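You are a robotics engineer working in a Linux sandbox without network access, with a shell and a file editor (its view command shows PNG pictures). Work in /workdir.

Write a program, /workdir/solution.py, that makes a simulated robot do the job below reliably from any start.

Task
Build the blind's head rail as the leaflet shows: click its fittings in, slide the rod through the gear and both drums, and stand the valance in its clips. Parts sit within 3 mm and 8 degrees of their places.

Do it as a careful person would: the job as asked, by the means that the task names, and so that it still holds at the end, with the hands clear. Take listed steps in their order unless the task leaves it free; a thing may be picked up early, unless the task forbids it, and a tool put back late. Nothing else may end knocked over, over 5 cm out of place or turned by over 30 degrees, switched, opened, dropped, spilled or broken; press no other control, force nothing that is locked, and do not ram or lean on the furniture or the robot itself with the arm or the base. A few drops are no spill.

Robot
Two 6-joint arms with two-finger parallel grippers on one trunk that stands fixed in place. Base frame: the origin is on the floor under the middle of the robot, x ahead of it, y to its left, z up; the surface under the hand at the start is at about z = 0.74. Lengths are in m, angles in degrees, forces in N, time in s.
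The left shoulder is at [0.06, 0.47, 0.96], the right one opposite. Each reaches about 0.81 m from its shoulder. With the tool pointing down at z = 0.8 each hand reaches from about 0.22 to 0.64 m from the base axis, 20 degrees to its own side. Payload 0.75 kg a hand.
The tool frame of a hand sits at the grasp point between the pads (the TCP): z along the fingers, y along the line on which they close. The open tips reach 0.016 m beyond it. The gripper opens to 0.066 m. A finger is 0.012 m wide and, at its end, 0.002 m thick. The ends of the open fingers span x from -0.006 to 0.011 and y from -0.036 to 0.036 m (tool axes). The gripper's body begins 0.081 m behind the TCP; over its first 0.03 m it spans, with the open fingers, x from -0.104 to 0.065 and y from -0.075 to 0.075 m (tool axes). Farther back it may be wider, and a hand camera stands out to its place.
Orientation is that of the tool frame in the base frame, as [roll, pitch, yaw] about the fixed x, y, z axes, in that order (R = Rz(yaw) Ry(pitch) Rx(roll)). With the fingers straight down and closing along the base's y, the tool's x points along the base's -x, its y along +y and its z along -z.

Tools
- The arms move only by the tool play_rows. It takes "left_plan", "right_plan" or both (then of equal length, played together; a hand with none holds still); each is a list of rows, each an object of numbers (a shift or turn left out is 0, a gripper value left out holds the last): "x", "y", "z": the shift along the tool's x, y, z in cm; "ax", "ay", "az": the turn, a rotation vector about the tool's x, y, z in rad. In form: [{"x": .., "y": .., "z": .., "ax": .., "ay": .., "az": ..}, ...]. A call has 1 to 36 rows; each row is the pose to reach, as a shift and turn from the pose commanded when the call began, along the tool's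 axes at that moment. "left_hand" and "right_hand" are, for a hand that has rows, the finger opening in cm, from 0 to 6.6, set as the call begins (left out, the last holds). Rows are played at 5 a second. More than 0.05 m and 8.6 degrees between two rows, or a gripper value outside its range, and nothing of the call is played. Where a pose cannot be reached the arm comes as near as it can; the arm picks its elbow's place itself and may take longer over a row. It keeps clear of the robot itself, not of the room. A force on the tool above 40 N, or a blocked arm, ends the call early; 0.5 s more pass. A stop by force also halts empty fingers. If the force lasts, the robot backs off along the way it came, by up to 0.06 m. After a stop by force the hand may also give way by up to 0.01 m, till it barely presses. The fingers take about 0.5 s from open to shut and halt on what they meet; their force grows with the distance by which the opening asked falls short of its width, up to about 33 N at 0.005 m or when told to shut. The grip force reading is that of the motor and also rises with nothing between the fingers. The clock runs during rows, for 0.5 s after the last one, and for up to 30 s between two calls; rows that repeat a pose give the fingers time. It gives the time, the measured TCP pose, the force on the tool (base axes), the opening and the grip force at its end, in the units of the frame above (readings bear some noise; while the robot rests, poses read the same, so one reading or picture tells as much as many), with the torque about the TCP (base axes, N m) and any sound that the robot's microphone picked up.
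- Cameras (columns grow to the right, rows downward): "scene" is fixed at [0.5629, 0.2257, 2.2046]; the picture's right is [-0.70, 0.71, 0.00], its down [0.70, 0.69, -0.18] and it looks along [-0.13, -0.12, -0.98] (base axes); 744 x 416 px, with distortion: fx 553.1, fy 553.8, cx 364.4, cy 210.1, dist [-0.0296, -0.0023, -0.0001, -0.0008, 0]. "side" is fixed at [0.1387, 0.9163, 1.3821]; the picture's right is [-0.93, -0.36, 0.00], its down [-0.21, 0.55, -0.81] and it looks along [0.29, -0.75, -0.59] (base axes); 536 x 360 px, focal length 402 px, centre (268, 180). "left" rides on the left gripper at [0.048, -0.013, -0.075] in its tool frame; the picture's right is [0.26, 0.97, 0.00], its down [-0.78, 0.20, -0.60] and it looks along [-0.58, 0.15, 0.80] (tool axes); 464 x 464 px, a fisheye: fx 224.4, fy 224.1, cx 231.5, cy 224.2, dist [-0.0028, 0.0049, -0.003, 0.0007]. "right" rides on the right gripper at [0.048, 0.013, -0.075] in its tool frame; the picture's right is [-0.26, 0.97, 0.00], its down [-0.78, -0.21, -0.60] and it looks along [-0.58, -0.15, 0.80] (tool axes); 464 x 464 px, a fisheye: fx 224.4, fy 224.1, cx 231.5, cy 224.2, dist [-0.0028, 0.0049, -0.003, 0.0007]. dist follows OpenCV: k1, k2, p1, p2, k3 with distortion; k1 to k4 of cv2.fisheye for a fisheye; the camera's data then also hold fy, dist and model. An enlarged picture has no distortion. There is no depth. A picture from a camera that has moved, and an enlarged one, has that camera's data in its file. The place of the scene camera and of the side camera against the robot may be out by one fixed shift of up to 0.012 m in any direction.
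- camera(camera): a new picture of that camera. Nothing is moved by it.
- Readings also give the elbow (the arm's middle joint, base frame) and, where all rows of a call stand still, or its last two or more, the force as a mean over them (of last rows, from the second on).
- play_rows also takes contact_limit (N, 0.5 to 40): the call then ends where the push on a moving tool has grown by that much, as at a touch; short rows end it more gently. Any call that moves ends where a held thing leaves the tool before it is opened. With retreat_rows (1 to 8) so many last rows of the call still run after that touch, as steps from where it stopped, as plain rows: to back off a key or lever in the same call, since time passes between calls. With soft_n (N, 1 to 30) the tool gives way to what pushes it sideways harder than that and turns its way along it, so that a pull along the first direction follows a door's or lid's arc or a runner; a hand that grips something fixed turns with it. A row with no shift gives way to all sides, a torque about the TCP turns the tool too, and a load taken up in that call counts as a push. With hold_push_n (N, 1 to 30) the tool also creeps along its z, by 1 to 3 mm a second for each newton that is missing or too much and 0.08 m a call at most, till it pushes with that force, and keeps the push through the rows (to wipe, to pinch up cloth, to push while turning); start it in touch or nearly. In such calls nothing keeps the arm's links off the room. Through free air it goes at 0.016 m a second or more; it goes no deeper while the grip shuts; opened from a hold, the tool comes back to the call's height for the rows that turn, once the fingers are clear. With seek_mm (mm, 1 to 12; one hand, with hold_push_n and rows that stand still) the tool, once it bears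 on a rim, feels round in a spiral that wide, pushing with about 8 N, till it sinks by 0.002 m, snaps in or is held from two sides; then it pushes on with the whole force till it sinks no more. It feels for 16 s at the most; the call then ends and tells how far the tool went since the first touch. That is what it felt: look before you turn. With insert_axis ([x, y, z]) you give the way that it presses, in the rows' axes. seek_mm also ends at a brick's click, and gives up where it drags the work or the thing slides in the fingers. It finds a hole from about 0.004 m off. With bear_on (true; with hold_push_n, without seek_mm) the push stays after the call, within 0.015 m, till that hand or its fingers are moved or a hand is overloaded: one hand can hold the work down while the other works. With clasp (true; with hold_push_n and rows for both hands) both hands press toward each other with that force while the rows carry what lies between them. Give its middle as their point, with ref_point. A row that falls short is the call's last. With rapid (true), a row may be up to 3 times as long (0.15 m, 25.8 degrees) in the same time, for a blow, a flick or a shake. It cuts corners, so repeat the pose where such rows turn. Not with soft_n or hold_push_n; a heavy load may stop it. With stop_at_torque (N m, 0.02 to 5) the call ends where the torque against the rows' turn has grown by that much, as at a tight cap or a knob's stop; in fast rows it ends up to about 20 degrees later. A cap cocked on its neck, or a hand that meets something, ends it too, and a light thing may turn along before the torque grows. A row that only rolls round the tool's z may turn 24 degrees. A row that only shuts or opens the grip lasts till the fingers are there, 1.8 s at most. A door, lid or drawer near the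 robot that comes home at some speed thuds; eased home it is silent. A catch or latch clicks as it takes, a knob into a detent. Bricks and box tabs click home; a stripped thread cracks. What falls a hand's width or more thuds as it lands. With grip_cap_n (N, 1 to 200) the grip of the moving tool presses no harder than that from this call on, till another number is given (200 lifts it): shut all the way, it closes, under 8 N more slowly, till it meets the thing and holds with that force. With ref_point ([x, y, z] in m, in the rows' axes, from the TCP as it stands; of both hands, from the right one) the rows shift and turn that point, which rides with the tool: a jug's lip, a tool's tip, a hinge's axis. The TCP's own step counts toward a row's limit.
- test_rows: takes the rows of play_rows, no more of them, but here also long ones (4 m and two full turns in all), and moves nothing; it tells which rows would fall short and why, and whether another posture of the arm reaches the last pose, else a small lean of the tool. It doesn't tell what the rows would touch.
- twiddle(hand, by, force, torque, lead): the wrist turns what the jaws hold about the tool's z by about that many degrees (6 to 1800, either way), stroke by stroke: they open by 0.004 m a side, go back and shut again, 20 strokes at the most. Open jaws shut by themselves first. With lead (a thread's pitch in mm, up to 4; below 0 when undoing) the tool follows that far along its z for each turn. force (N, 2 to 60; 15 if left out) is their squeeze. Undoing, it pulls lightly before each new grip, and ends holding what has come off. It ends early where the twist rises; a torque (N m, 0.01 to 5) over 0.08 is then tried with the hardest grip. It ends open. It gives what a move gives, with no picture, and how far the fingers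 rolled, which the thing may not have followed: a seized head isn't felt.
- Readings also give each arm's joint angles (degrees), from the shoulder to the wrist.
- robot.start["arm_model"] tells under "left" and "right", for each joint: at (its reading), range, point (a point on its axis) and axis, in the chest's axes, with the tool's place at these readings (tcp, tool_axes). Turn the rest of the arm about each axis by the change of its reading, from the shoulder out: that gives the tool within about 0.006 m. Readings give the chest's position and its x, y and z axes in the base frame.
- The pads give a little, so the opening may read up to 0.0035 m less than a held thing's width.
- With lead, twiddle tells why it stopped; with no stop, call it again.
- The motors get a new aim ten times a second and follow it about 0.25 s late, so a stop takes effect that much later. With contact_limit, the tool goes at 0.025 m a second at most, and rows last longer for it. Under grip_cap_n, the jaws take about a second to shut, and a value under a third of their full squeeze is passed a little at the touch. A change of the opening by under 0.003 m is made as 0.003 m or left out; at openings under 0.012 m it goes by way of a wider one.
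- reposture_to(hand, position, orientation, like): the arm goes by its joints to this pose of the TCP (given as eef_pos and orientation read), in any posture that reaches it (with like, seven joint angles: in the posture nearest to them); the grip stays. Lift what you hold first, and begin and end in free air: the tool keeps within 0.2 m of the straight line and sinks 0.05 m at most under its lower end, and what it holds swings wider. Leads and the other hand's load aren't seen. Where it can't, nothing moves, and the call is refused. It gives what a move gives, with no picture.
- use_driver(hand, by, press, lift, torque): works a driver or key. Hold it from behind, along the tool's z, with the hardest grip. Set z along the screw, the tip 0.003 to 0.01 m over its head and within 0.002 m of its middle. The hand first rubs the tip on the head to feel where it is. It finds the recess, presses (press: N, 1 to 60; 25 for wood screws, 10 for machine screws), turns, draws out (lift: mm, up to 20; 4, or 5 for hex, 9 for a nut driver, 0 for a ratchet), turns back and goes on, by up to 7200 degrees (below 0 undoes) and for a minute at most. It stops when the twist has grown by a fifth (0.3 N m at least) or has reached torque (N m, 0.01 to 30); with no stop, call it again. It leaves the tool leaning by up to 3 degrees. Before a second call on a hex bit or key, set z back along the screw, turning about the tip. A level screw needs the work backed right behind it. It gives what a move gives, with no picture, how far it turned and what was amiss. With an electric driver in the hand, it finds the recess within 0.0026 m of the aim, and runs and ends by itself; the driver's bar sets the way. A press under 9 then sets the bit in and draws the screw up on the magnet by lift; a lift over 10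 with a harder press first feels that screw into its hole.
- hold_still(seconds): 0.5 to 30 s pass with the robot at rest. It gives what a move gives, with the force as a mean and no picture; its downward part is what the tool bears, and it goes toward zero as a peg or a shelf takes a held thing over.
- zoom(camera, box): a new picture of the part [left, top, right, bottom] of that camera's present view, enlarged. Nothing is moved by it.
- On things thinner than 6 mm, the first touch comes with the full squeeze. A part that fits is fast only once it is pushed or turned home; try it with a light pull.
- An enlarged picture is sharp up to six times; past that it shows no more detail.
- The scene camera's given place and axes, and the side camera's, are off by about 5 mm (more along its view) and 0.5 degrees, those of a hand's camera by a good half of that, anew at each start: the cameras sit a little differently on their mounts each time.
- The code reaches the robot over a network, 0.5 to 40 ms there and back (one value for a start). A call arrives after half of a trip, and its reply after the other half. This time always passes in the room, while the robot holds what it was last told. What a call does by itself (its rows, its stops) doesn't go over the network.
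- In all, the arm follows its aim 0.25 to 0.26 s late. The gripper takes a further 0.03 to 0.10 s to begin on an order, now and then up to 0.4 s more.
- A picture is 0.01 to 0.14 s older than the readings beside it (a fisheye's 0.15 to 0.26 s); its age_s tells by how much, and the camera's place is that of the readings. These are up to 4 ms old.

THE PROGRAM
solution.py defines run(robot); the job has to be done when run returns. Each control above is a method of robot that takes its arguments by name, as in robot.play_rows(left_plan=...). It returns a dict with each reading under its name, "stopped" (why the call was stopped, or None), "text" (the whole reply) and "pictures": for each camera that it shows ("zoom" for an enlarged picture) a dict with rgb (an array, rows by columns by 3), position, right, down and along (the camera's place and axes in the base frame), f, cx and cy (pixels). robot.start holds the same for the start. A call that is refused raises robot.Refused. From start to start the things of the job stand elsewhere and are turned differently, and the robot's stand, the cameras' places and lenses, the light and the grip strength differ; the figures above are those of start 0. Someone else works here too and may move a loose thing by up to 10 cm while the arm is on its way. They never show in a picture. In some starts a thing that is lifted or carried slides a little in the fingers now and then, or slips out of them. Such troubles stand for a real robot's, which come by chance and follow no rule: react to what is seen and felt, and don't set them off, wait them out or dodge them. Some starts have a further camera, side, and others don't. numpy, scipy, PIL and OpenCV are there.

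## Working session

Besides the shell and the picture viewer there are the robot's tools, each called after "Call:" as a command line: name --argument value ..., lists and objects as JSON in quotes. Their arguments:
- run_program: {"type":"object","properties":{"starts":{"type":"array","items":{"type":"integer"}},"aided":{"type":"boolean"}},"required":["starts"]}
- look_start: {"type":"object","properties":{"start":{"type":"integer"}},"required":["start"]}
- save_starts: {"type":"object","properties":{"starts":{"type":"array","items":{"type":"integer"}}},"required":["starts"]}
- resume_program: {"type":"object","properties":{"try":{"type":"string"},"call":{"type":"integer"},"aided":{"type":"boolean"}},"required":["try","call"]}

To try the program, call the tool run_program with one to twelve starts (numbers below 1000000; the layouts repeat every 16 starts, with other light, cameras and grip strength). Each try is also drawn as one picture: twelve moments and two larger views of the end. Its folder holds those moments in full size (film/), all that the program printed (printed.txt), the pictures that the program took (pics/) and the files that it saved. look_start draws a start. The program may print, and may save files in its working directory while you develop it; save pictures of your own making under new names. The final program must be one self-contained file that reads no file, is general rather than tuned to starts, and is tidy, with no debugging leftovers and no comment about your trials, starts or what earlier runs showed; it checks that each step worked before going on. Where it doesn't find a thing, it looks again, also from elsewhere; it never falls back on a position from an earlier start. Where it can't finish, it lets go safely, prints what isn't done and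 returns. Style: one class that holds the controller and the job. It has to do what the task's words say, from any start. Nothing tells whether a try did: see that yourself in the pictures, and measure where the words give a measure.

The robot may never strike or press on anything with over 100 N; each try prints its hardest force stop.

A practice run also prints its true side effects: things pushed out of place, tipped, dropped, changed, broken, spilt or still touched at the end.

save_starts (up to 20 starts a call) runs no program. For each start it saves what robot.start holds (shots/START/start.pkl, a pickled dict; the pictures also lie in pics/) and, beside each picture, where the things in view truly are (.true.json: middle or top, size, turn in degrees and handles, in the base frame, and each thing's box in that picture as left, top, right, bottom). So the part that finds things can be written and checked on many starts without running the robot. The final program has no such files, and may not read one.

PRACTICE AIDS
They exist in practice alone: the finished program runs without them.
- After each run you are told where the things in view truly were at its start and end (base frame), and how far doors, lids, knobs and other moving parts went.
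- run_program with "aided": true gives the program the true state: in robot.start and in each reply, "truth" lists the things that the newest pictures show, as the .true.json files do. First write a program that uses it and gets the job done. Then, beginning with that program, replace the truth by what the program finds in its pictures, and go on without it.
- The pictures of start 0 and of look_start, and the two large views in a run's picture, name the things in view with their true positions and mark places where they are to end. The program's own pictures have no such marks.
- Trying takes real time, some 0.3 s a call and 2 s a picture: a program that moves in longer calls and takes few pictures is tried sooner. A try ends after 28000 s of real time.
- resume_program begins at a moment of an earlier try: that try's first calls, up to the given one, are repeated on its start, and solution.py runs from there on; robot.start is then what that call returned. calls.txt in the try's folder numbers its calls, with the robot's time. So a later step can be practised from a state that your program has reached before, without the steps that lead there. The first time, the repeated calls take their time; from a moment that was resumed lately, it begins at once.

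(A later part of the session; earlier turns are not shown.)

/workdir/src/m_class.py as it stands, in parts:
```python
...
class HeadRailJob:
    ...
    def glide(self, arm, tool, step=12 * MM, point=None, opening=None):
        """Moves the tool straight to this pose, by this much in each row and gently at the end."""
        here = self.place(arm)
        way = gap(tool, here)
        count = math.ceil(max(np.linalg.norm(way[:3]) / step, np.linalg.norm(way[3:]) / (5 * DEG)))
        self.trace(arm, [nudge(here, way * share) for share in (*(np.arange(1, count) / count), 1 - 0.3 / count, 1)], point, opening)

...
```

Call:
run_program --starts '[37,39,40,41,44,45,46,47]'

```text
start 37: the program ran to its end; ended at 571 s after 285 calls; force stops 0; side effects: hr cover0 is still touched; picture: runs/023_start37/film.png
truly, at the start (base frame, m): head rail middle [0.415, 0.265, 0.761], turned -91.0 degrees; ladder drum middle [0.347, 0.5, 0.753], turned 70.0 degrees; ladder drum middle [0.217, 0.359, 0.753], turned -172.0 degrees; tilt rod middle [0.486, 0.158, 0.759], turned -88.0 degrees; valance middle [0.529, 0.16, 0.772], turned -88.0 degrees; tilt gear middle [0.281, 0.54, 0.753], turned -101.0 degrees; cord lock middle [0.284, -0.239, 0.756], turned -11.0 degrees; drum cradle middle [0.27, 0.658, 0.757], turned -64.0 degrees; drum cover middle [0.211, 0.227, 0.75], turned 73.0 degrees; end plate middle [0.407, -0.254, 0.745], turned 144.0 degrees; drum cradle middle [0.43, 0.593, 0.757], turned -81.0 degrees; drum cover middle [0.31, -0.142, 0.75], turned 33.0 degrees; end plate middle [0.507, -0.182, 0.745], turned 145.0 degrees; valance clip middle [0.288, 0.412, 0.754], turned 140.0 degrees; valance clip middle [0.456, -0.079, 0.748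], turned 69.0 degrees; valance clip middle [0.26, -0.023, 0.748], turned 126.0 degrees
truly, at the end (base frame, m): head rail middle [0.413, 0.265, 0.761], turned -91.0 degrees; ladder drum middle [0.413, 0.364, 0.764], turned -91.0 degrees; ladder drum middle [0.411, 0.166, 0.764], turned 89.0 degrees; tilt rod middle [0.486, 0.158, 0.759], turned -88.0 degrees; valance middle [0.529, 0.16, 0.772], turned -88.0 degrees; tilt gear middle [0.414, 0.437, 0.76], turned 89.0 degrees; cord lock middle [0.411, 0.097, 0.759], turned -90.0 degrees; drum cradle middle [0.412, 0.165, 0.761], turned 89.0 degrees; drum cover middle [0.421, 0.365, 0.823], turned 90.0 degrees; end plate middle [0.407, -0.254, 0.745], turned 144.0 degrees; drum cradle middle [0.413, 0.365, 0.761], turned -90.0 degrees; drum cover middle [0.31, -0.142, 0.75], turned 33.0 degrees; end plate middle [0.507, -0.182, 0.745], turned 145.0 degrees; valance clip middle [0.288, 0.412, 0.754], turned 140.0 degrees; valance clip middle [0.456, -0.079, 0.748], turned 69.0 degrees; valance clip middle [0.26, -0.023, 0.748], turned 126.0 degrees
While fitting the left drum cover: the drum cover does not go in.

start 39: the program ran to its end; ended at 482 s after 247 calls; force stops 0; side effects: none; picture: runs/023_start39/film.png
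truly, at the start (base frame, m): head rail middle [0.419, 0.262, 0.761], turned -93.0 degrees; ladder drum middle [0.514, 0.694, 0.753], turned -117.0 degrees; ladder drum middle [0.217, 0.447, 0.753], turned -149.0 degrees; tilt rod middle [0.492, 0.26, 0.759], turned -90.0 degrees; valance middle [0.535, 0.26, 0.772], turned -90.0 degrees; tilt gear middle [0.398, 0.559, 0.753], turned 176.0 degrees; cord lock middle [0.286, 0.123, 0.756], turned 5.0 degrees; drum cradle middle [0.44, 0.662, 0.757], turned -118.0 degrees; drum cover middle [0.614, -0.03, 0.75], turned 56.0 degrees; end plate middle [0.425, -0.077, 0.745], turned -170.0 degrees; drum cradle middle [0.323, 0.593, 0.757], turned 31.0 degrees; drum cover middle [0.337, -0.067, 0.75], turned -100.0 degrees; end plate middle [0.251, -0.099, 0.745], turned 127.0 degrees; valance clip middle [0.258, -0.004, 0.748], turned 124.0 degrees; valance clip middle [0.589, 0.278, 0.748], turned 95.0 degrees; valance clip middle [0.233, 0.138, 0.748], turned -169.0 degrees
truly, at the end (base frame, m): head rail middle [0.417, 0.262, 0.761], turned -92.0 degrees; ladder drum middle [0.421, 0.361, 0.764], turned 88.0 degrees; ladder drum middle [0.414, 0.161, 0.764], turned 88.0 degrees; tilt rod middle [0.492, 0.26, 0.759], turned -90.0 degrees; valance middle [0.535, 0.26, 0.772], turned -90.0 degrees; tilt gear middle [0.424, 0.434, 0.76], turned 88.0 degrees; cord lock middle [0.411, 0.094, 0.759], turned 88.0 degrees; drum cradle middle [0.421, 0.362, 0.761], turned 88.0 degrees; drum cover middle [0.614, -0.03, 0.75], turned 56.0 degrees; end plate middle [0.425, -0.077, 0.745], turned -170.0 degrees; drum cradle middle [0.414, 0.162, 0.761], turned 88.0 degrees; drum cover middle [0.421, 0.362, 0.782], turned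 -92.0 degrees; end plate middle [0.251, -0.099, 0.745], turned 127.0 degrees; valance clip middle [0.258, -0.004, 0.748], turned 124.0 degrees; valance clip middle [0.589, 0.278, 0.748], turned 95.0 degrees; valance clip middle [0.233, 0.138, 0.748], turned -169.0 degrees
While fitting the right drum cover: no way was found to bring the right drum cover to its place.

start 40: the program ran to its end; ended at 1055 s after 519 calls; force stops 0; side effects: none; picture: runs/023_start40/film.png
truly, at the start (base frame, m): head rail middle [0.463, 0.103, 0.761], turned -90.0 degrees; ladder drum middle [0.444, 0.382, 0.753], turned -131.0 degrees; ladder drum middle [0.412, 0.485, 0.753], turned 130.0 degrees; tilt rod middle [0.567, 0.121, 0.759], turned -80.0 degrees; valance middle [0.61, 0.129, 0.772], turned -80.0 degrees; tilt gear middle [0.312, 0.611, 0.753], turned -89.0 degrees; cord lock middle [0.49, -0.298, 0.756], turned 83.0 degrees; drum cradle middle [0.525, 0.405, 0.757], turned 169.0 degrees; drum cover middle [0.634, -0.209, 0.75], turned 102.0 degrees; end plate middle [0.392, -0.07, 0.745], turned 6.0 degrees; drum cradle middle [0.331, 0.463, 0.757], turned 17.0 degrees; drum cover middle [0.431, -0.203, 0.75], turned 72.0 degrees; end plate middle [0.276, -0.299, 0.745], turned 165.0 degrees; valance clip middle [0.26, 0.19, 0.748], turned -176.0 degrees; valance clip middle [0.384, 0.188, 0.754], turned 18.0 degrees; valance clip middle [0.269, 0.285, 0.748], turned 123.0 degrees
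truly, at the end (base frame, m): head rail middle [0.462, 0.098, 0.761], turned -90.0 degrees; ladder drum middle [0.462, -0.003, 0.764], turned 90.0 degrees; ladder drum middle [0.461, 0.198, 0.764], turned -89.0 degrees; tilt rod middle [0.462, 0.122, 0.763], turned -90.0 degrees; valance middle [0.61, 0.129, 0.772], turned -80.0 degrees; tilt gear middle [0.461, 0.27, 0.76], turned 90.0 degrees; cord lock middle [0.463, -0.07, 0.759], turned -90.0 degrees; drum cradle middle [0.461, 0.198, 0.761], turned -90.0 degrees; drum cover middle [0.463, -0.002, 0.782], turned 90.0 degrees; end plate middle [0.301, -0.12, 0.758], turned -59.0 degrees; drum cradle middle [0.463, -0.002, 0.761], turned 91.0 degrees; drum cover middle [0.461, 0.198, 0.782], turned 90.0 degrees; end plate middle [0.461, 0.311, 0.762], turned 91.0 degrees; valance clip middle [0.26, 0.19, 0.748], turned -176.0 degrees; valance clip middle [0.384, 0.188, 0.754], turned 18.0 degrees; valance clip middle [0.269, 0.285, 0.748], turned 123.0 degrees
While fitting the right end plate: the end plate is not where it was.

start 41: the program ran to its end; ended at 956 s after 459 calls; force stops 1, the hardest at 40 N; side effects: none; picture: runs/023_start41/film.png
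truly, at the start (base frame, m): head rail middle [0.42, 0.11, 0.761], turned -90.0 degrees; ladder drum middle [0.217, 0.189, 0.753], turned -3.0 degrees; ladder drum middle [0.347, 0.081, 0.753], turned 128.0 degrees; tilt rod middle [0.497, 0.158, 0.759], turned -89.0 degrees; valance middle [0.54, 0.158, 0.772], turned -89.0 degrees; tilt gear middle [0.276, 0.386, 0.753], turned 0.0 degrees; cord lock middle [0.302, -0.23, 0.756], turned -47.0 degrees; drum cradle middle [0.389, 0.41, 0.757], turned 128.0 degrees; drum cover middle [0.31, -0.02, 0.75], turned 84.0 degrees; end plate middle [0.456, -0.314, 0.745], turned 157.0 degrees; drum cradle middle [0.572, 0.424, 0.757], turned -93.0 degrees; drum cover middle [0.438, -0.202, 0.75], turned -175.0 degrees; end plate middle [0.499, -0.135, 0.745], turned 8.0 degrees; valance clip middle [0.316, 0.28, 0.752], turned -15.0 degrees; valance clip middle [0.217, -0.025, 0.748], turned 172.0 degrees; valance clip middle [0.332, -0.113, 0.748], turned -150.0 degrees
truly, at the end (base frame, m): head rail middle [0.419, 0.109, 0.761], turned -90.0 degrees; ladder drum middle [0.42, 0.008, 0.764], turned -89.0 degrees; ladder drum middle [0.419, 0.207, 0.764], turned -90.0 degrees; tilt rod middle [0.419, 0.133, 0.763], turned -89.0 degrees; valance middle [0.54, 0.158, 0.772], turned -89.0 degrees; tilt gear middle [0.418, 0.281, 0.76], turned 91.0 degrees; cord lock middle [0.421, -0.059, 0.759], turned 90.0 degrees; drum cradle middle [0.418, 0.209, 0.761], turned 90.0 degrees; drum cover middle [0.418, 0.209, 0.782], turned 90.0 degrees; end plate middle [0.418, 0.321, 0.762], turned 91.0 degrees; drum cradle middle [0.42, 0.009, 0.761], turned -90.0 degrees; drum cover middle [0.42, 0.009, 0.782], turned -90.0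 degrees; end plate middle [0.414, -0.249, 0.758], turned -80.0 degrees; valance clip middle [0.316, 0.28, 0.752], turned -15.0 degrees; valance clip middle [0.217, -0.025, 0.748], turned 172.0 degrees; valance clip middle [0.332, -0.113, 0.748], turned -150.0 degrees
While fitting the right end plate: the right arm was stopped: stopped in row 23 (right hand): the force on the tool passed its limit at 40 N (the readings are from after the stop); the commanded pose is now the measured one.

start 44: the program ran to its end; ended at 400 s after 196 calls; force stops 0; side effects: none; picture: runs/023_start44/film.png
truly, at the start (base frame, m): head rail middle [0.47, 0.16, 0.761], turned -90.0 degrees; ladder drum middle [0.265, 0.219, 0.753], turned 76.0 degrees; ladder drum middle [0.343, 0.387, 0.757], turned 104.0 degrees; tilt rod middle [0.554, 0.206, 0.759], turned -80.0 degrees; valance middle [0.597, 0.214, 0.772], turned -80.0 degrees; tilt gear middle [0.374, 0.496, 0.753], turned 97.0 degrees; cord lock middle [0.303, 0.018, 0.756], turned -82.0 degrees; drum cradle middle [0.442, 0.577, 0.757], turned 76.0 degrees; drum cover middle [0.38, -0.04, 0.75], turned 94.0 degrees; end plate middle [0.554, -0.086, 0.745], turned -126.0 degrees; drum cradle middle [0.458, 0.491, 0.757], turned 120.0 degrees; drum cover middle [0.521, -0.165, 0.75], turned -74.0 degrees; end plate middle [0.39, -0.142, 0.745], turned -131.0 degrees; valance clip middle [0.469, 0.423, 0.748], turned -113.0 degrees; valance clip middle [0.379, 0.075, 0.748], turned -107.0 degrees; valance clip middle [0.302, -0.152, 0.748], turned -74.0 degrees
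truly, at the end (base frame, m): head rail middle [0.471, 0.158, 0.761], turned -90.0 degrees; ladder drum middle [0.471, 0.259, 0.764], turned -90.0 degrees; ladder drum middle [0.343, 0.387, 0.757], turned 104.0 degrees; tilt rod middle [0.554, 0.206, 0.759], turned -80.0 degrees; valance middle [0.597, 0.214, 0.772], turned -80.0 degrees; tilt gear middle [0.471, 0.33, 0.76], turned 89.0 degrees; cord lock middle [0.471, -0.01, 0.759], turned -89.0 degrees; drum cradle middle [0.471, 0.258, 0.761], turned 90.0 degrees; drum cover middle [0.38, -0.04, 0.75], turned 94.0 degrees; end plate middle [0.554, -0.086, 0.745], turned -126.0 degrees; drum cradle middle [0.471, 0.058, 0.761], turned -90.0 degrees; drum cover middle [0.521, -0.165, 0.75], turned -74.0 degrees; end plate middle [0.39, -0.142, 0.745], turned -131.0 degrees; valance clip middle [0.469, 0.423, 0.748], turned -113.0 degrees; valance clip middle [0.379, 0.075, 0.748], turned -107.0 degrees; valance clip middle [0.302, -0.152, 0.748], turned -74.0 degrees
While fitting the left ladder drum: the left ladder drum is not in its place.

start 45: the program ran to its end; ended at 809 s after 397 calls; force stops 0; side effects: none; picture: runs/023_start45/film.png
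truly, at the start (base frame, m): head rail middle [0.481, 0.202, 0.761], turned -90.0 degrees; ladder drum middle [0.48, 0.46, 0.753], turned 168.0 degrees; ladder drum middle [0.358, -0.089, 0.753], turned -74.0 degrees; tilt rod middle [0.549, 0.157, 0.759], turned -91.0 degrees; valance middle [0.592, 0.156, 0.772], turned -91.0 degrees; tilt gear middle [0.373, 0.591, 0.753], turned -147.0 degrees; cord lock middle [0.468, -0.114, 0.756], turned 127.0 degrees; drum cradle middle [0.368, 0.45, 0.757], turned -37.0 degrees; drum cover middle [0.412, -0.218, 0.75], turned -33.0 degrees; end plate middle [0.294, -0.161, 0.745], turned 156.0 degrees; drum cradle middle [0.554, 0.439, 0.757], turned -94.0 degrees; drum cover middle [0.258, 0.321, 0.75], turned -9.0 degrees; end plate middle [0.266, -0.01, 0.745], turned -99.0 degrees; valance clip middle [0.416, 0.32, 0.748], turned -155.0 degrees; valance clip middle [0.374, 0.152, 0.752], turned -4.0 degrees; valance clip middle [0.338, 0.013, 0.748], turned -51.0 degrees
truly, at the end (base frame, m): head rail middle [0.482, 0.194, 0.761], turned -90.0 degrees; ladder drum middle [0.482, 0.293, 0.764], turned -90.0 degrees; ladder drum middle [0.483, 0.093, 0.764], turned 91.0 degrees; tilt rod middle [0.482, 0.218, 0.763], turned -89.0 degrees; valance middle [0.592, 0.156, 0.772], turned -91.0 degrees; tilt gear middle [0.481, 0.366, 0.76], turned 90.0 degrees; cord lock middle [0.483, 0.026, 0.759], turned -89.0 degrees; drum cradle middle [0.481, 0.294, 0.761], turned -89.0 degrees; drum cover middle [0.483, 0.094, 0.782], turned -90.0 degrees; end plate middle [0.294, -0.161, 0.745], turned 156.0 degrees; drum cradle middle [0.483, 0.094, 0.761], turned 91.0 degrees; drum cover middle [0.481, 0.294, 0.782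], turned -89.0 degrees; end plate middle [0.484, 0.502, 0.758], turned 119.0 degrees; valance clip middle [0.416, 0.32, 0.748], turned -155.0 degrees; valance clip middle [0.374, 0.152, 0.752], turned -4.0 degrees; valance clip middle [0.338, 0.013, 0.748], turned -51.0 degrees
While fitting the left end plate: the end plate is not where it was.

start 46: the program ran to its end; ended at 534 s after 255 calls; force stops 0; side effects: none; picture: runs/023_start46/film.png
truly, at the start (base frame, m): head rail middle [0.42, 0.11, 0.761], turned -90.0 degrees; ladder drum middle [0.516, 0.386, 0.753], turned 114.0 degrees; ladder drum middle [0.215, 0.399, 0.753], turned -115.0 degrees; tilt rod middle [0.501, 0.128, 0.759], turned -96.0 degrees; valance middle [0.544, 0.123, 0.772], turned -96.0 degrees; tilt gear middle [0.297, 0.513, 0.753], turned 85.0 degrees; cord lock middle [0.583, -0.172, 0.756], turned -78.0 degrees; drum cradle middle [0.285, 0.424, 0.757], turned -67.0 degrees; drum cover middle [0.436, -0.269, 0.75], turned -78.0 degrees; end plate middle [0.505, -0.324, 0.745], turned -153.0 degrees; drum cradle middle [0.391, 0.378, 0.757], turned 19.0 degrees; drum cover middle [0.293, -0.307, 0.75], turned -166.0 degrees; end plate middle [0.283, -0.199, 0.745], turned -172.0 degrees; valance clip middle [0.214, 0.3, 0.748], turned -133.0 degrees; valance clip middle [0.359, 0.089, 0.748], turned -64.0 degrees; valance clip middle [0.31, -0.136, 0.748], turned 65.0 degrees
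truly, at the end (base frame, m): head rail middle [0.417, 0.111, 0.761], turned -90.0 degrees; ladder drum middle [0.417, 0.211, 0.764], turned -90.0 degrees; ladder drum middle [0.417, 0.011, 0.764], turned 90.0 degrees; tilt rod middle [0.501, 0.128, 0.759], turned -96.0 degrees; valance middle [0.544, 0.123, 0.772], turned -96.0 degrees; tilt gear middle [0.418, 0.283, 0.76], turned 89.0 degrees; cord lock middle [0.416, -0.057, 0.759], turned -90.0 degrees; drum cradle middle [0.417, 0.011, 0.761], turned -90.0 degrees; drum cover middle [0.335, 0.068, 0.75], turned 62.0 degrees; end plate middle [0.505, -0.324, 0.745], turned -153.0 degrees; drum cradle middle [0.418, 0.211, 0.761], turned -90.0 degrees; drum cover middle [0.293, -0.307, 0.75], turned -166.0 degrees; end plate middle [0.283, -0.199, 0.745], turned -172.0 degrees; valance clip middle [0.214, 0.3, 0.748], turned -133.0 degrees; valance clip middle [0.365, 0.095, 0.748], turned -76.0 degrees; valance clip middle [0.31, -0.136, 0.748], turned 65.0 degrees
While fitting the left drum cover: the left arm was stopped: stopped in row 13 (left hand): the held thing left the tool; the commanded pose is now the measured one.

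start 47: the program ran to its end; ended at 353 s after 165 calls; force stops 0; side effects: none; picture: runs/023_start47/film.png
truly, at the start (base frame, m): head rail middle [0.425, 0.131, 0.761], turned -90.0 degrees; ladder drum middle [0.278, 0.01, 0.753], turned -136.0 degrees; ladder drum middle [0.205, 0.35, 0.753], turned -94.0 degrees; tilt rod middle [0.505, 0.243, 0.759], turned -84.0 degrees; valance middle [0.548, 0.248, 0.772], turned -84.0 degrees; tilt gear middle [0.262, 0.453, 0.753], turned 147.0 degrees; cord lock middle [0.33, -0.036, 0.756], turned -103.0 degrees; drum cradle middle [0.241, 0.583, 0.757], turned 118.0 degrees; drum cover middle [0.245, -0.118, 0.75], turned 102.0 degrees; end plate middle [0.34, -0.125, 0.745], turned 166.0 degrees; drum cradle middle [0.372, 0.676, 0.757], turned 81.0 degrees; drum cover middle [0.563, -0.266, 0.75], turned 53.0 degrees; end plate middle [0.321, -0.207, 0.745], turned -78.0 degrees; valance clip middle [0.443, 0.522, 0.748], turned 127.0 degrees; valance clip middle [0.354, 0.349, 0.748], turned -103.0 degrees; valance clip middle [0.356, 0.231, 0.748], turned 10.0 degrees
truly, at the end (base frame, m): head rail middle [0.423, 0.13, 0.761], turned -90.0 degrees; ladder drum middle [0.278, 0.01, 0.753], turned -136.0 degrees; ladder drum middle [0.205, 0.35, 0.753], turned -94.0 degrees; tilt rod middle [0.505, 0.243, 0.759], turned -84.0 degrees; valance middle [0.548, 0.248, 0.772], turned -84.0 degrees; tilt gear middle [0.422, 0.302, 0.76], turned 90.0 degrees; cord lock middle [0.424, -0.038, 0.759], turned 91.0 degrees; drum cradle middle [0.216, 0.631, 0.757], turned 118.0 degrees; drum cover middle [0.245, -0.118, 0.75], turned 102.0 degrees; end plate middle [0.34, -0.125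, 0.745], turned 166.0 degrees; drum cradle middle [0.422, 0.23, 0.761], turned 90.0 degrees; drum cover middle [0.563, -0.266, 0.75], turned 53.0 degrees; end plate middle [0.321, -0.207, 0.745], turned -78.0 degrees; valance clip middle [0.443, 0.522, 0.748], turned 127.0 degrees; valance clip middle [0.354, 0.349, 0.748], turned -103.0 degrees; valance clip middle [0.356, 0.231, 0.748], turned 10.0 degrees
While fitting the right drum cradle: the fingers missed the drum cradle.
```

```bash
cd /workdir; for s in 37 39 40 41 44 45 46 47; do echo == $s; grep -A40 Traceback runs/023_start$s/log.txt | grep -v '^ *[~^]' | tail -6 | cut -c1-160; done
```

```text
== 37
    self.glide(arm, self.raised(arm, self.place(arm)), 9 * MM)
  File "solution.py", line 1037, in glide
    self.trace(arm, [nudge(here, way * share) for share in (*(np.arange(1, count) / count), 1 - 0.3 / count, 1)], point, opening)
ZeroDivisionError: float division by zero

 571.0 c285 real 805.8201932907104 cpu 39.293468426
== 39
    self.glide(arm, self.raised(arm, self.place(arm)), 9 * MM)
  File "solution.py", line 1037, in glide
    self.trace(arm, [nudge(here, way * share) for share in (*(np.arange(1, count) / count), 1 - 0.3 / count, 1)], point, opening)
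ZeroDivisionError: float division by zero

 480.7 c247 real 675.0011839866638 cpu 39.150040181
== 40
    self.glide(arm, self.raised(arm, self.place(arm)), 9 * MM)
  File "solution.py", line 1037, in glide
    self.trace(arm, [nudge(here, way * share) for share in (*(np.arange(1, count) / count), 1 - 0.3 / count, 1)], point, opening)
ZeroDivisionError: float division by zero

1055.4 c519 real 1481.250483751297 cpu 104.333841975
== 41
    self.glide(arm, self.raised(arm, self.place(arm)), 9 * MM)
  File "solution.py", line 1037, in glide
    self.trace(arm, [nudge(here, way * share) for share in (*(np.arange(1, count) / count), 1 - 0.3 / count, 1)], point, opening)
ZeroDivisionError: float division by zero

 955.8 c459 real 1347.8817057609558 cpu 108.516325892
== 44
    self.glide(arm, self.raised(arm, self.place(arm)), 9 * MM)
  File "solution.py", line 1037, in glide
    self.trace(arm, [nudge(here, way * share) for share in (*(np.arange(1, count) / count), 1 - 0.3 / count, 1)], point, opening)
ZeroDivisionError: float division by zero

 399.5 c196 real 554.2376382350922 cpu 31.225861976
== 45
    self.glide(arm, self.raised(arm, self.place(arm)), 9 * MM)
  File "solution.py", line 1037, in glide
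    self.trace(arm, [nudge(here, way * share) for share in (*(np.arange(1, count) / count), 1 - 0.3 / count, 1)], point, opening)
ZeroDivisionError: float division by zero

 808.8 c397 real 1100.2607519626617 cpu 53.62659484
== 46
    self.glide(arm, self.raised(arm, self.place(arm)), 9 * MM)
  File "solution.py", line 1037, in glide
    self.trace(arm, [nudge(here, way * share) for share in (*(np.arange(1, count) / count), 1 - 0.3 / count, 1)], point, opening)
ZeroDivisionError: float division by zero

 533.6 c255 real 697.3065943717957 cpu 38.146993395
== 47
    self.glide(arm, self.raised(arm, self.place(arm)), 9 * MM)
  File "solution.py", line 1037, in glide
    self.trace(arm, [nudge(here, way * share) for share in (*(np.arange(1, count) / count), 1 - 0.3 / count, 1)], point, opening)
ZeroDivisionError: float division by zero

 352.5 c165 real 459.9561586380005 cpu 26.546275978
```

```bash
cd /workdir && sed -i 's|count = math.ceil(max(np.linalg.norm(way\[:3\]) / step, np.linalg.norm(way\[3:\]) / (5 \* DEG)))|count = math.ceil(max(np.linalg.norm(way[:3]) / step, np.linalg.norm(way[3:]) / (5 * DEG), 1))|' src/m_class.py; t(){ echo == $1; grep -B$2 -m1 TROUBLE runs/023_start$1/log.txt | cut -c1-170; }; t 37 36; t 44 14; t 47 8; t 46 8; grep -h SHIFT runs/023*/log.txt
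```

```text
== 37
 499.5 c235   look52 drum45[-0.   0.1 -0.1] rail64[-1.2  1.2  0.2] crad30 boar45 lock30
 506.4 c239   sink 4 [-0.7  0.9 27.7] -> [-0.2  1.2  1.1 -0.1  0.2 -0.1] 0.95
 506.4 c239   offset [-1.2 -0.2  0.1] [-0.2 -0.1 -0.1]
 507.5 c240   fingers 29.5 -> 29.2
 510.0 c242   look53 drum34[0.  0.5 0.9] rail71[ 0.4 -0.8 -0.1] crad43 boar36 lock35
 510.0 c242   seated True [98.6 -0.1 24.6] [-0.  -0.1  0.2]
 510.0 c242   offset [-1.2 -0.1  0.8] [-0.  -0.1  0.2]
 510.0 c242 CHECKPOINT s5 rail [411.2 261.7 740.2]
 510.0 c242 PICK cove left w10 o16 legs1 cost0.7 [209.  225.  749.9] z [-2.5  0.8 -9.7]
 516.5 c244   look54 cove65[ 1.1 -0.1 -0.1] boar74[ 0.7 -0.1 -0. ]
 523.7 c249   sink 4 [-2.3  2.7  9.6] -> [ 0.3  0.3 -1.   0.4 -0.5  0.1] 0.87
 525.0 c250   fingers 0.0 -> 8.8
 527.9 c252   look55 cove48[ 0.4  0.  -0.7]
 527.9 c252   in hand [-0.3  0.1 -0.2 -0.2 -0.4 -0. ]
 527.9 c252 INSERT cove release26 z [-2.6 -0.  -9.6]
 531.9 c254   SHIFT cove held [ 3.8 -0.2  0.8  0.1  3.3 -0.1]
 531.9 c254   look56 rail61[-0.7 -0.   0.1] cove53[-0.  -0.1  0. ] boar54 gear29 clip59
 534.3 c256   SHIFT cove held [ 6.  -0.   1.   0.2  1.6  0.1]
 534.3 c256   look57 cove43[ 0.2 -0.  -0. ] rail55[-0.8  0.6 -0.4] boar68 gear29
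 538.0 c258   sink 2 [-5.4  0.1 12. ] -> [-0.3 -0.2  7.3  0.1  0.3  0.1] 0.87
 538.0 c258   offset [ 0.2 -0.3  6.4] [-0.3  0.1  0.1]
 539.3 c260   look58 cove42[ 0.3 -0.   0.1] rail60[ 0.2  0.  -0. ] gear28 boar72
 542.8 c262   sink 2 [-1.1  0.1 12. ] -> [ 0.1  0.1  7.6  0.2 -0.1 -0.3] 0.87
 542.8 c262   offset [-0.1  0.2  6.6] [ 0.1  0.2 -0.3]
 544.1 c264   look59 cove41[ 0.3 -0.   0.1] rail58[ 0.6  0.1 -0.1] gear24 boar72
 548.6 c267   sink 3 [-0.7  0.2 11.7] -> [ 0.5 -0.   7.5 -0.3 -0.1 -0.2] 0.87
 548.6 c267   offset [1.2 0.5 6.5] [ 0.1 -0.3 -0.2]
 549.9 c269   look60 cove41[-0.3  0.   0.1] rail58[-0.   0.2 -0.1] gear26 boar73
 554.7 c272   sink 3 [-1.  -0.8 12.6] -> [ 0.1 -0.2  7.8 -0.1  0.1 -0.1] 0.87
 554.7 c272   offset [-1.   0.1  6.8] [-0.1 -0.1 -0.1]
 556.0 c274   look61 cove37[-0.6  0.   0. ] rail61[ 0.2 -0.1 -0.1] gear25 boar71 crad84
 561.7 c278   sink 4 [-0.   0.4 11.5] -> [ 0.8  0.3  7.4 -0.5 -0.  -0.2] 0.87
 561.7 c278   offset [-0.3  2.   6.4] [ 0.  -0.5 -0.2]
 563.0 c280   look62 cove38[ 0.  0. -0.] rail58[ 0.3 -0.3 -0.1] gear28 boar71
 568.9 c284   sink 4 [-0.   0.6 12.5] -> [-1.   1.1  7.4  0.1  0.2 -0.3] 0.87
 568.9 c284   offset [-1.1 -2.2  6.4] [-0.2  0.1 -0.3]
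 568.9 c284 TROUBLE the drum cover does not go in
== 44
 360.4 c173   look38 drum36[0.5 0.1 0.9] boar48[ 0.7 -0.5  1. ]
 367.7 c178   sink 4 [-1.8  2.  16.9] -> [-1.3  1.7 -3.1  0.6  0.1 -0.3] 1.0
 370.4 c180   fingers 0.0 -> 24.3
 373.3 c182   look39 drum40[0.1 0.  0. ]
 373.3 c182   in hand [ 0.5  0.1 -1.3  0.1  0.6 -0.1]
 373.3 c182 INSERT drum release30 z [ -0.    0.1 -10. ]
 380.9 c185   look40 rail66[ 0.2  0.3 -0.3] drum27[ 0. -0.  0.] boar66 rest48 crad44
 383.4 c187   look41 drum32[-0.  0. -0.] rail61[-0.6  0.2  0.3] crad48 gear21 boar61
 389.9 c191   sink 4 [-2.7  0.4 22.8] -> [ 0.1 -0.2  1.2  0.2 -0.4  0.1] 1.0
 389.9 c191   offset [0.2 0.  0.2] [0.4 0.2 0.1]
 391.2 c192   fingers 29.5 -> 29.4
 393.7 c194   look42 drum23[ 0.4 -0.2  0. ] rail61[ 0.4 -0.2  0.1] crad39 gear23 rest47
 393.7 c194   seated False [-99.8  -0.   23.8] [0. 0. 0.]
 399.5 c196   look43 drum29[-0.3 -0.  -0.3] rail53[-0.4 -0.  -0.4] rod75 rest55 boar57
 399.5 c196 TROUBLE the left ladder drum is not in its place
== 47
 333.6 c155   look34 crad56[-0.5  0.2 -0.2] rail53[-0.1  0.1 -0.3] gear35 clip63 rod65
 333.6 c155   seated True [-99.8  -0.4   3.1] [-0.8 -0.2 -0.1]
 333.6 c155 CHECKPOINT s2 rail [422.3 131.3 740.1]
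 333.6 c155 PICK crad left w40 o56 legs1 cost2.1 [241.3 584.1 757.3] z [-1.2 -0.6 -9.9]
 339.9 c157   look35 crad63[ 0.2  0.4 -0. ]
 347.1 c162   sink 4 [-0.5 -0.8 13.8] -> [-0.4 -0.7 -0.1  0.2  0.3 -0.1] 0.51
 348.6 c163   fingers 0.0 -> 0.0
 350.1 c164   fingers 56.0 -> 55.9
 350.1 c164 TROUBLE the fingers missed the drum cradle
== 46
 497.8 c242 PICK cove left w10 o26 legs1 cost0.4 [260.  -30.  749.9] z [  0.  -0. -10.]
 519.9 c247   look54 cove74[-1.   1.1  0. ] boar65[-0.4  0.3  0. ] clip57 rail59
 523.7 c249   sink 1 [ 1.4 -0.4  9.8] -> [-0.1  1.1  1.1  0.1 -0.3 -0.1] 0.75
 526.3 c251   fingers 0.0 -> 9.0
 529.2 c253   look55 cove46[ 0.5  0.7 -0.2]
 529.2 c253   in hand [ 0.1  0.1  1.4 -0.8  0.3  0.5]
 529.2 c253 INSERT cove release26 z [ -0.1   0.1 -10. ]
 532.9 c254 STOP stopped in row 13 (left hand): the held thing left the tool; the commanded pose is now the measured one
 533.6 c255 TROUBLE the left arm was stopped: stopped in row 13 (left hand): the held thing left the tool; the commanded pose is now the measured one
 531.9 c254   SHIFT cove held [ 3.8 -0.2  0.8  0.1  3.3 -0.1]
 534.3 c256   SHIFT cove held [ 6.  -0.   1.   0.2  1.6  0.1]
 221.3 c100   SHIFT lock held [ 1.2 -0.1  2.7  0.4  1.7  0.5]
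 745.2 c386   SHIFT rod held [ 0.8  0.   2.4  0.4 -2.2  0.3]
 766.7 c395   SHIFT rod held [ 0.2 -0.1 -5.3  0.1  1.5  0.2]
 809.5 c422   SHIFT rod  [ 5.7 -0.7  0.1  0.  -0.1 -0.8]
 818.8 c427   SHIFT rod held [ 3.3  1.6 10.   1.1 -5.   0.1]
 838.6 c440   SHIFT rod held [ 0.4  0.9  4.7  0.6 -3.9  0.6]
 938.2 c479   SHIFT rail  [ 2.8 -1.3 -0.   0.   0.   0. ]
 986.5 c495   SHIFT plat held [-1.5 -0.4  1.8  0.2 -2.4  0. ]
1001.8 c497   SHIFT plat held [ 0.6 -0.  -0.3 -0.3  2.7 -0.1]
 447.1 c220   SHIFT cove held [-1.   0.   3.8 -0.1 -7.   0.2]
 492.5 c243   SHIFT cove held [-0.4 -0.1  4.5 -0.1 -0.8  0.3]
 612.9 c306   SHIFT rod held [-0.6 -0.3 -2.2 -0.1  3.5 -0.1]
 658.3 c324   SHIFT plat held [ 0.2 -0.5 -0.3  0.4  2.   0.2]
 728.6 c357   SHIFT rail  [ 2.  -0.5  0.   0.  -0.   1. ]
 795.4 c380   SHIFT plat held [-0.4 -0.2  2.4  0.1  0.1  0.5]
 228.7 c97   SHIFT lock held [ 3.8  0.2  8.2 -1.   2.6 -0.1]
 243.4 c108   SHIFT lock held [ 4.1  0.1  0.4 -0.1  6.8 -0.1]
 188.7 c78   SHIFT gear held [-2.  -0.1  0.2  0.4 -3.3  0.8]
 632.1 c301   SHIFT rail  [ 1.2 -3.2  0.  -0.   0.  -0. ]
 659.1 c319   SHIFT rod held [ 0.6  0.   2.3  0.3 -2.8  0.3]
 723.7 c355   SHIFT rod  [ 1.8 -0.7 -0.   0.   0.  -0.7]
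 734.5 c361   SHIFT rod held [ 1.7  2.2 12.9  1.9 -6.3  0.3]
 210.6 c92   SHIFT gear held [-1.7 -0.  -0.9  0.  -3.3  0.1]
```

```bash
cd /workdir && t(){ echo == $1; grep -B$2 -m1 TROUBLE runs/023_start$1/log.txt | cut -c1-170; }; t 39 10; t 40 14; t 41 14; t 45 14
```

```text
== 39
 460.2 c235 INSPECT cove [612.3 -32.4 749.9]
 477.1 c239   look57 rail53[-0.6  1.7  0.2] lock49[-0.3  1.7  0. ] plat49
 477.1 c241   NOTE cove [613.1 -32.1 749.9] -> [612.9 -32.8 749.9] up [-0.  0.  1.] f0.59 c0.56 m4.4
 477.1 c242   look58 cove60[ 0.4  0.5 -0.5]
 477.1 c242   -> True
 477.1 c242 INSPECT cove [613.5 -32.4 749.9]
 480.7 c244   look59 rail51[ 0.   0.3 -0.2] lock51[ 0.1  0.2 -0.3] plat50
 480.7 c246   NOTE cove [613.6 -32.6 749.9] -> [613.8 -32.9 749.9] up [0. 0. 1.] f0.60 c0.57 m4.5
 480.7 c247   look60 cove61[ 0.1  0.2 -0.2]
 480.7 c247   -> True
 480.7 c247 TROUBLE no way was found to bring the right drum cover to its place
== 40
1006.0 c499   sink 1 [ 0.1  1.5 10.2] -> [ 0.1  0.3  0.3 -0.   0.1  0.1] 0.57
1007.3 c500   fingers 66.0 -> 65.8
1010.0 c501 PICK plat right w51 o66 legs2 cost3.2 [ 300.  -120.   745.5] z [-2.5  4.3 -8.7]
1020.8 c504   look117 plat69[-0.6 -1.5 -1.2]
1024.8 c506   sink 1 [-0.3  0.4 12.6] -> [-0.7  0.5  1.4  0.3  0.2  0.1] 0.58
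1027.4 c508   fingers 0.0 -> 49.7
1030.3 c510   look118 plat78[-0.6  0.1  0.1]
1030.3 c510   in hand [-0.9 -0.4  1.1  0.1  0.2 -0.1]
1030.3 c510 PUT plat [ 300. -120.  740.]
1040.3 c513   look119 plat63[ 0.  -0.4  0.1] boar60[-0.2  0.  -0.2] clip31 clip50
1044.5 c515   sink 1 [-0.   0.1  9.7] -> [ 0.5  0.7  2.8  0.4  0.2 -0. ] 0.75
1045.8 c516   fingers 66.0 -> 65.8
1048.5 c517 PICK plat right w11 o27 legs1 cost0.1 [ 300.  -120.   758.3] z [-1.1 -0.7 -9.9]
1055.4 c519   look120 plat28[0. 0. 0.]
1055.4 c519 TROUBLE the end plate is not where it was
== 41
 915.6 c438   sink 4 [-2.2 -2.4  8.2] -> [-0.5 -1.5  2.3 -0.1 -0.  -0.2] 0.8
 916.7 c439   fingers 66.0 -> 65.8
 919.4 c440 PICK plat right w51 o66 legs2 cost3.1 [ 410.  -200.   745.5] z [ 3.8 -3.2 -8.7]
 922.4 c442   look102 plat65[-1.  -2.3  0.1] rail55[0.1 0.5 0.2]
 926.3 c444   sink 1 [-0.3 -1.8 12.5] -> [-1.3 -1.3  1.2 -0.1 -0.  -0.4] 0.88
 928.9 c446   fingers 0.0 -> 49.8
 931.8 c448   look103 plat76[0.4 0.2 0.5]
 931.8 c448   in hand [-0.4 -0.3  1.6  0.2  2.5 -0.2]
 931.8 c448 PUT plat [ 410. -250.  740.]
 938.5 c450   look104 plat69[-0.1 -0.3  0.1] rail60[0.1 0.2 1. ] vala67 clip60
 945.9 c455   sink 4 [-0.6 -0.3  7.4] -> [-0.9 -0.4  2.4  1.1  0.2  0.1] 0.71
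 947.2 c456   fingers 66.0 -> 65.8
 949.9 c457 INSERT plat release27 z [-0.  0. 10.]
 955.1 c458 STOP stopped in row 23 (right hand): the force on the tool passed its limit at 40 N (the readings are from after the stop); the commanded pose is now the meas
 955.8 c459 TROUBLE the right arm was stopped: stopped in row 23 (right hand): the force on the tool passed its limit at 40 N (the readings are from after the stop); the 
== 45
 765.2 c379   look91 rod39[ 0.1 -2.   0.5] rail58[ 0.1 -1.4  0.5] cove48 gear47 vala87
 765.2 c379 CHECKPOINT s8 rail [476.7 192.  740.2]
 765.2 c379 PICK plat left w51 o61 legs2 cost3.7 [261.1 -13.3 745.5] z [-1.  -7.  -7.1]
 772.8 c381   look92 plat49[ 1.   1.2 -0.2] clip66[0.8 1.4 0.1] plat66 rail55
 777.9 c384   sink 2 [-1.1  2.1 11.5] -> [-0.7  1.3 -0.5  0.1 -0.1 -0.1] 0.7
 780.6 c386   fingers 0.0 -> 49.9
 783.6 c388   look93 plat44[-0.2  0.1 -0.1]
 783.6 c388   in hand [-1.  -0.3  0.3  0.1  0.5 -0.4]
 783.6 c388 PUT plat [480. 500. 740.]
 795.4 c391   look94 plat54[ 0.1 -0.   0. ] rail68[-0.6 -0.7 -0.1] gear28 cove45
 799.6 c393   sink 1 [-0.1  0.8  7.2] -> [-0.4 -0.   1.8  0.2 -0.  -0.1] 0.55
 800.9 c394   fingers 66.0 -> 65.9
 803.4 c395 PICK plat left w11 o27 legs1 cost0.3 [480.  500.  758.3] z [ -0.   0. -10.]
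 808.8 c397   look95 plat27[ 0.3 -0.2 -0.5] rail42[ 0.6 -0.1 -0.5]
 808.8 c397 TROUBLE the end plate is not where it was
```

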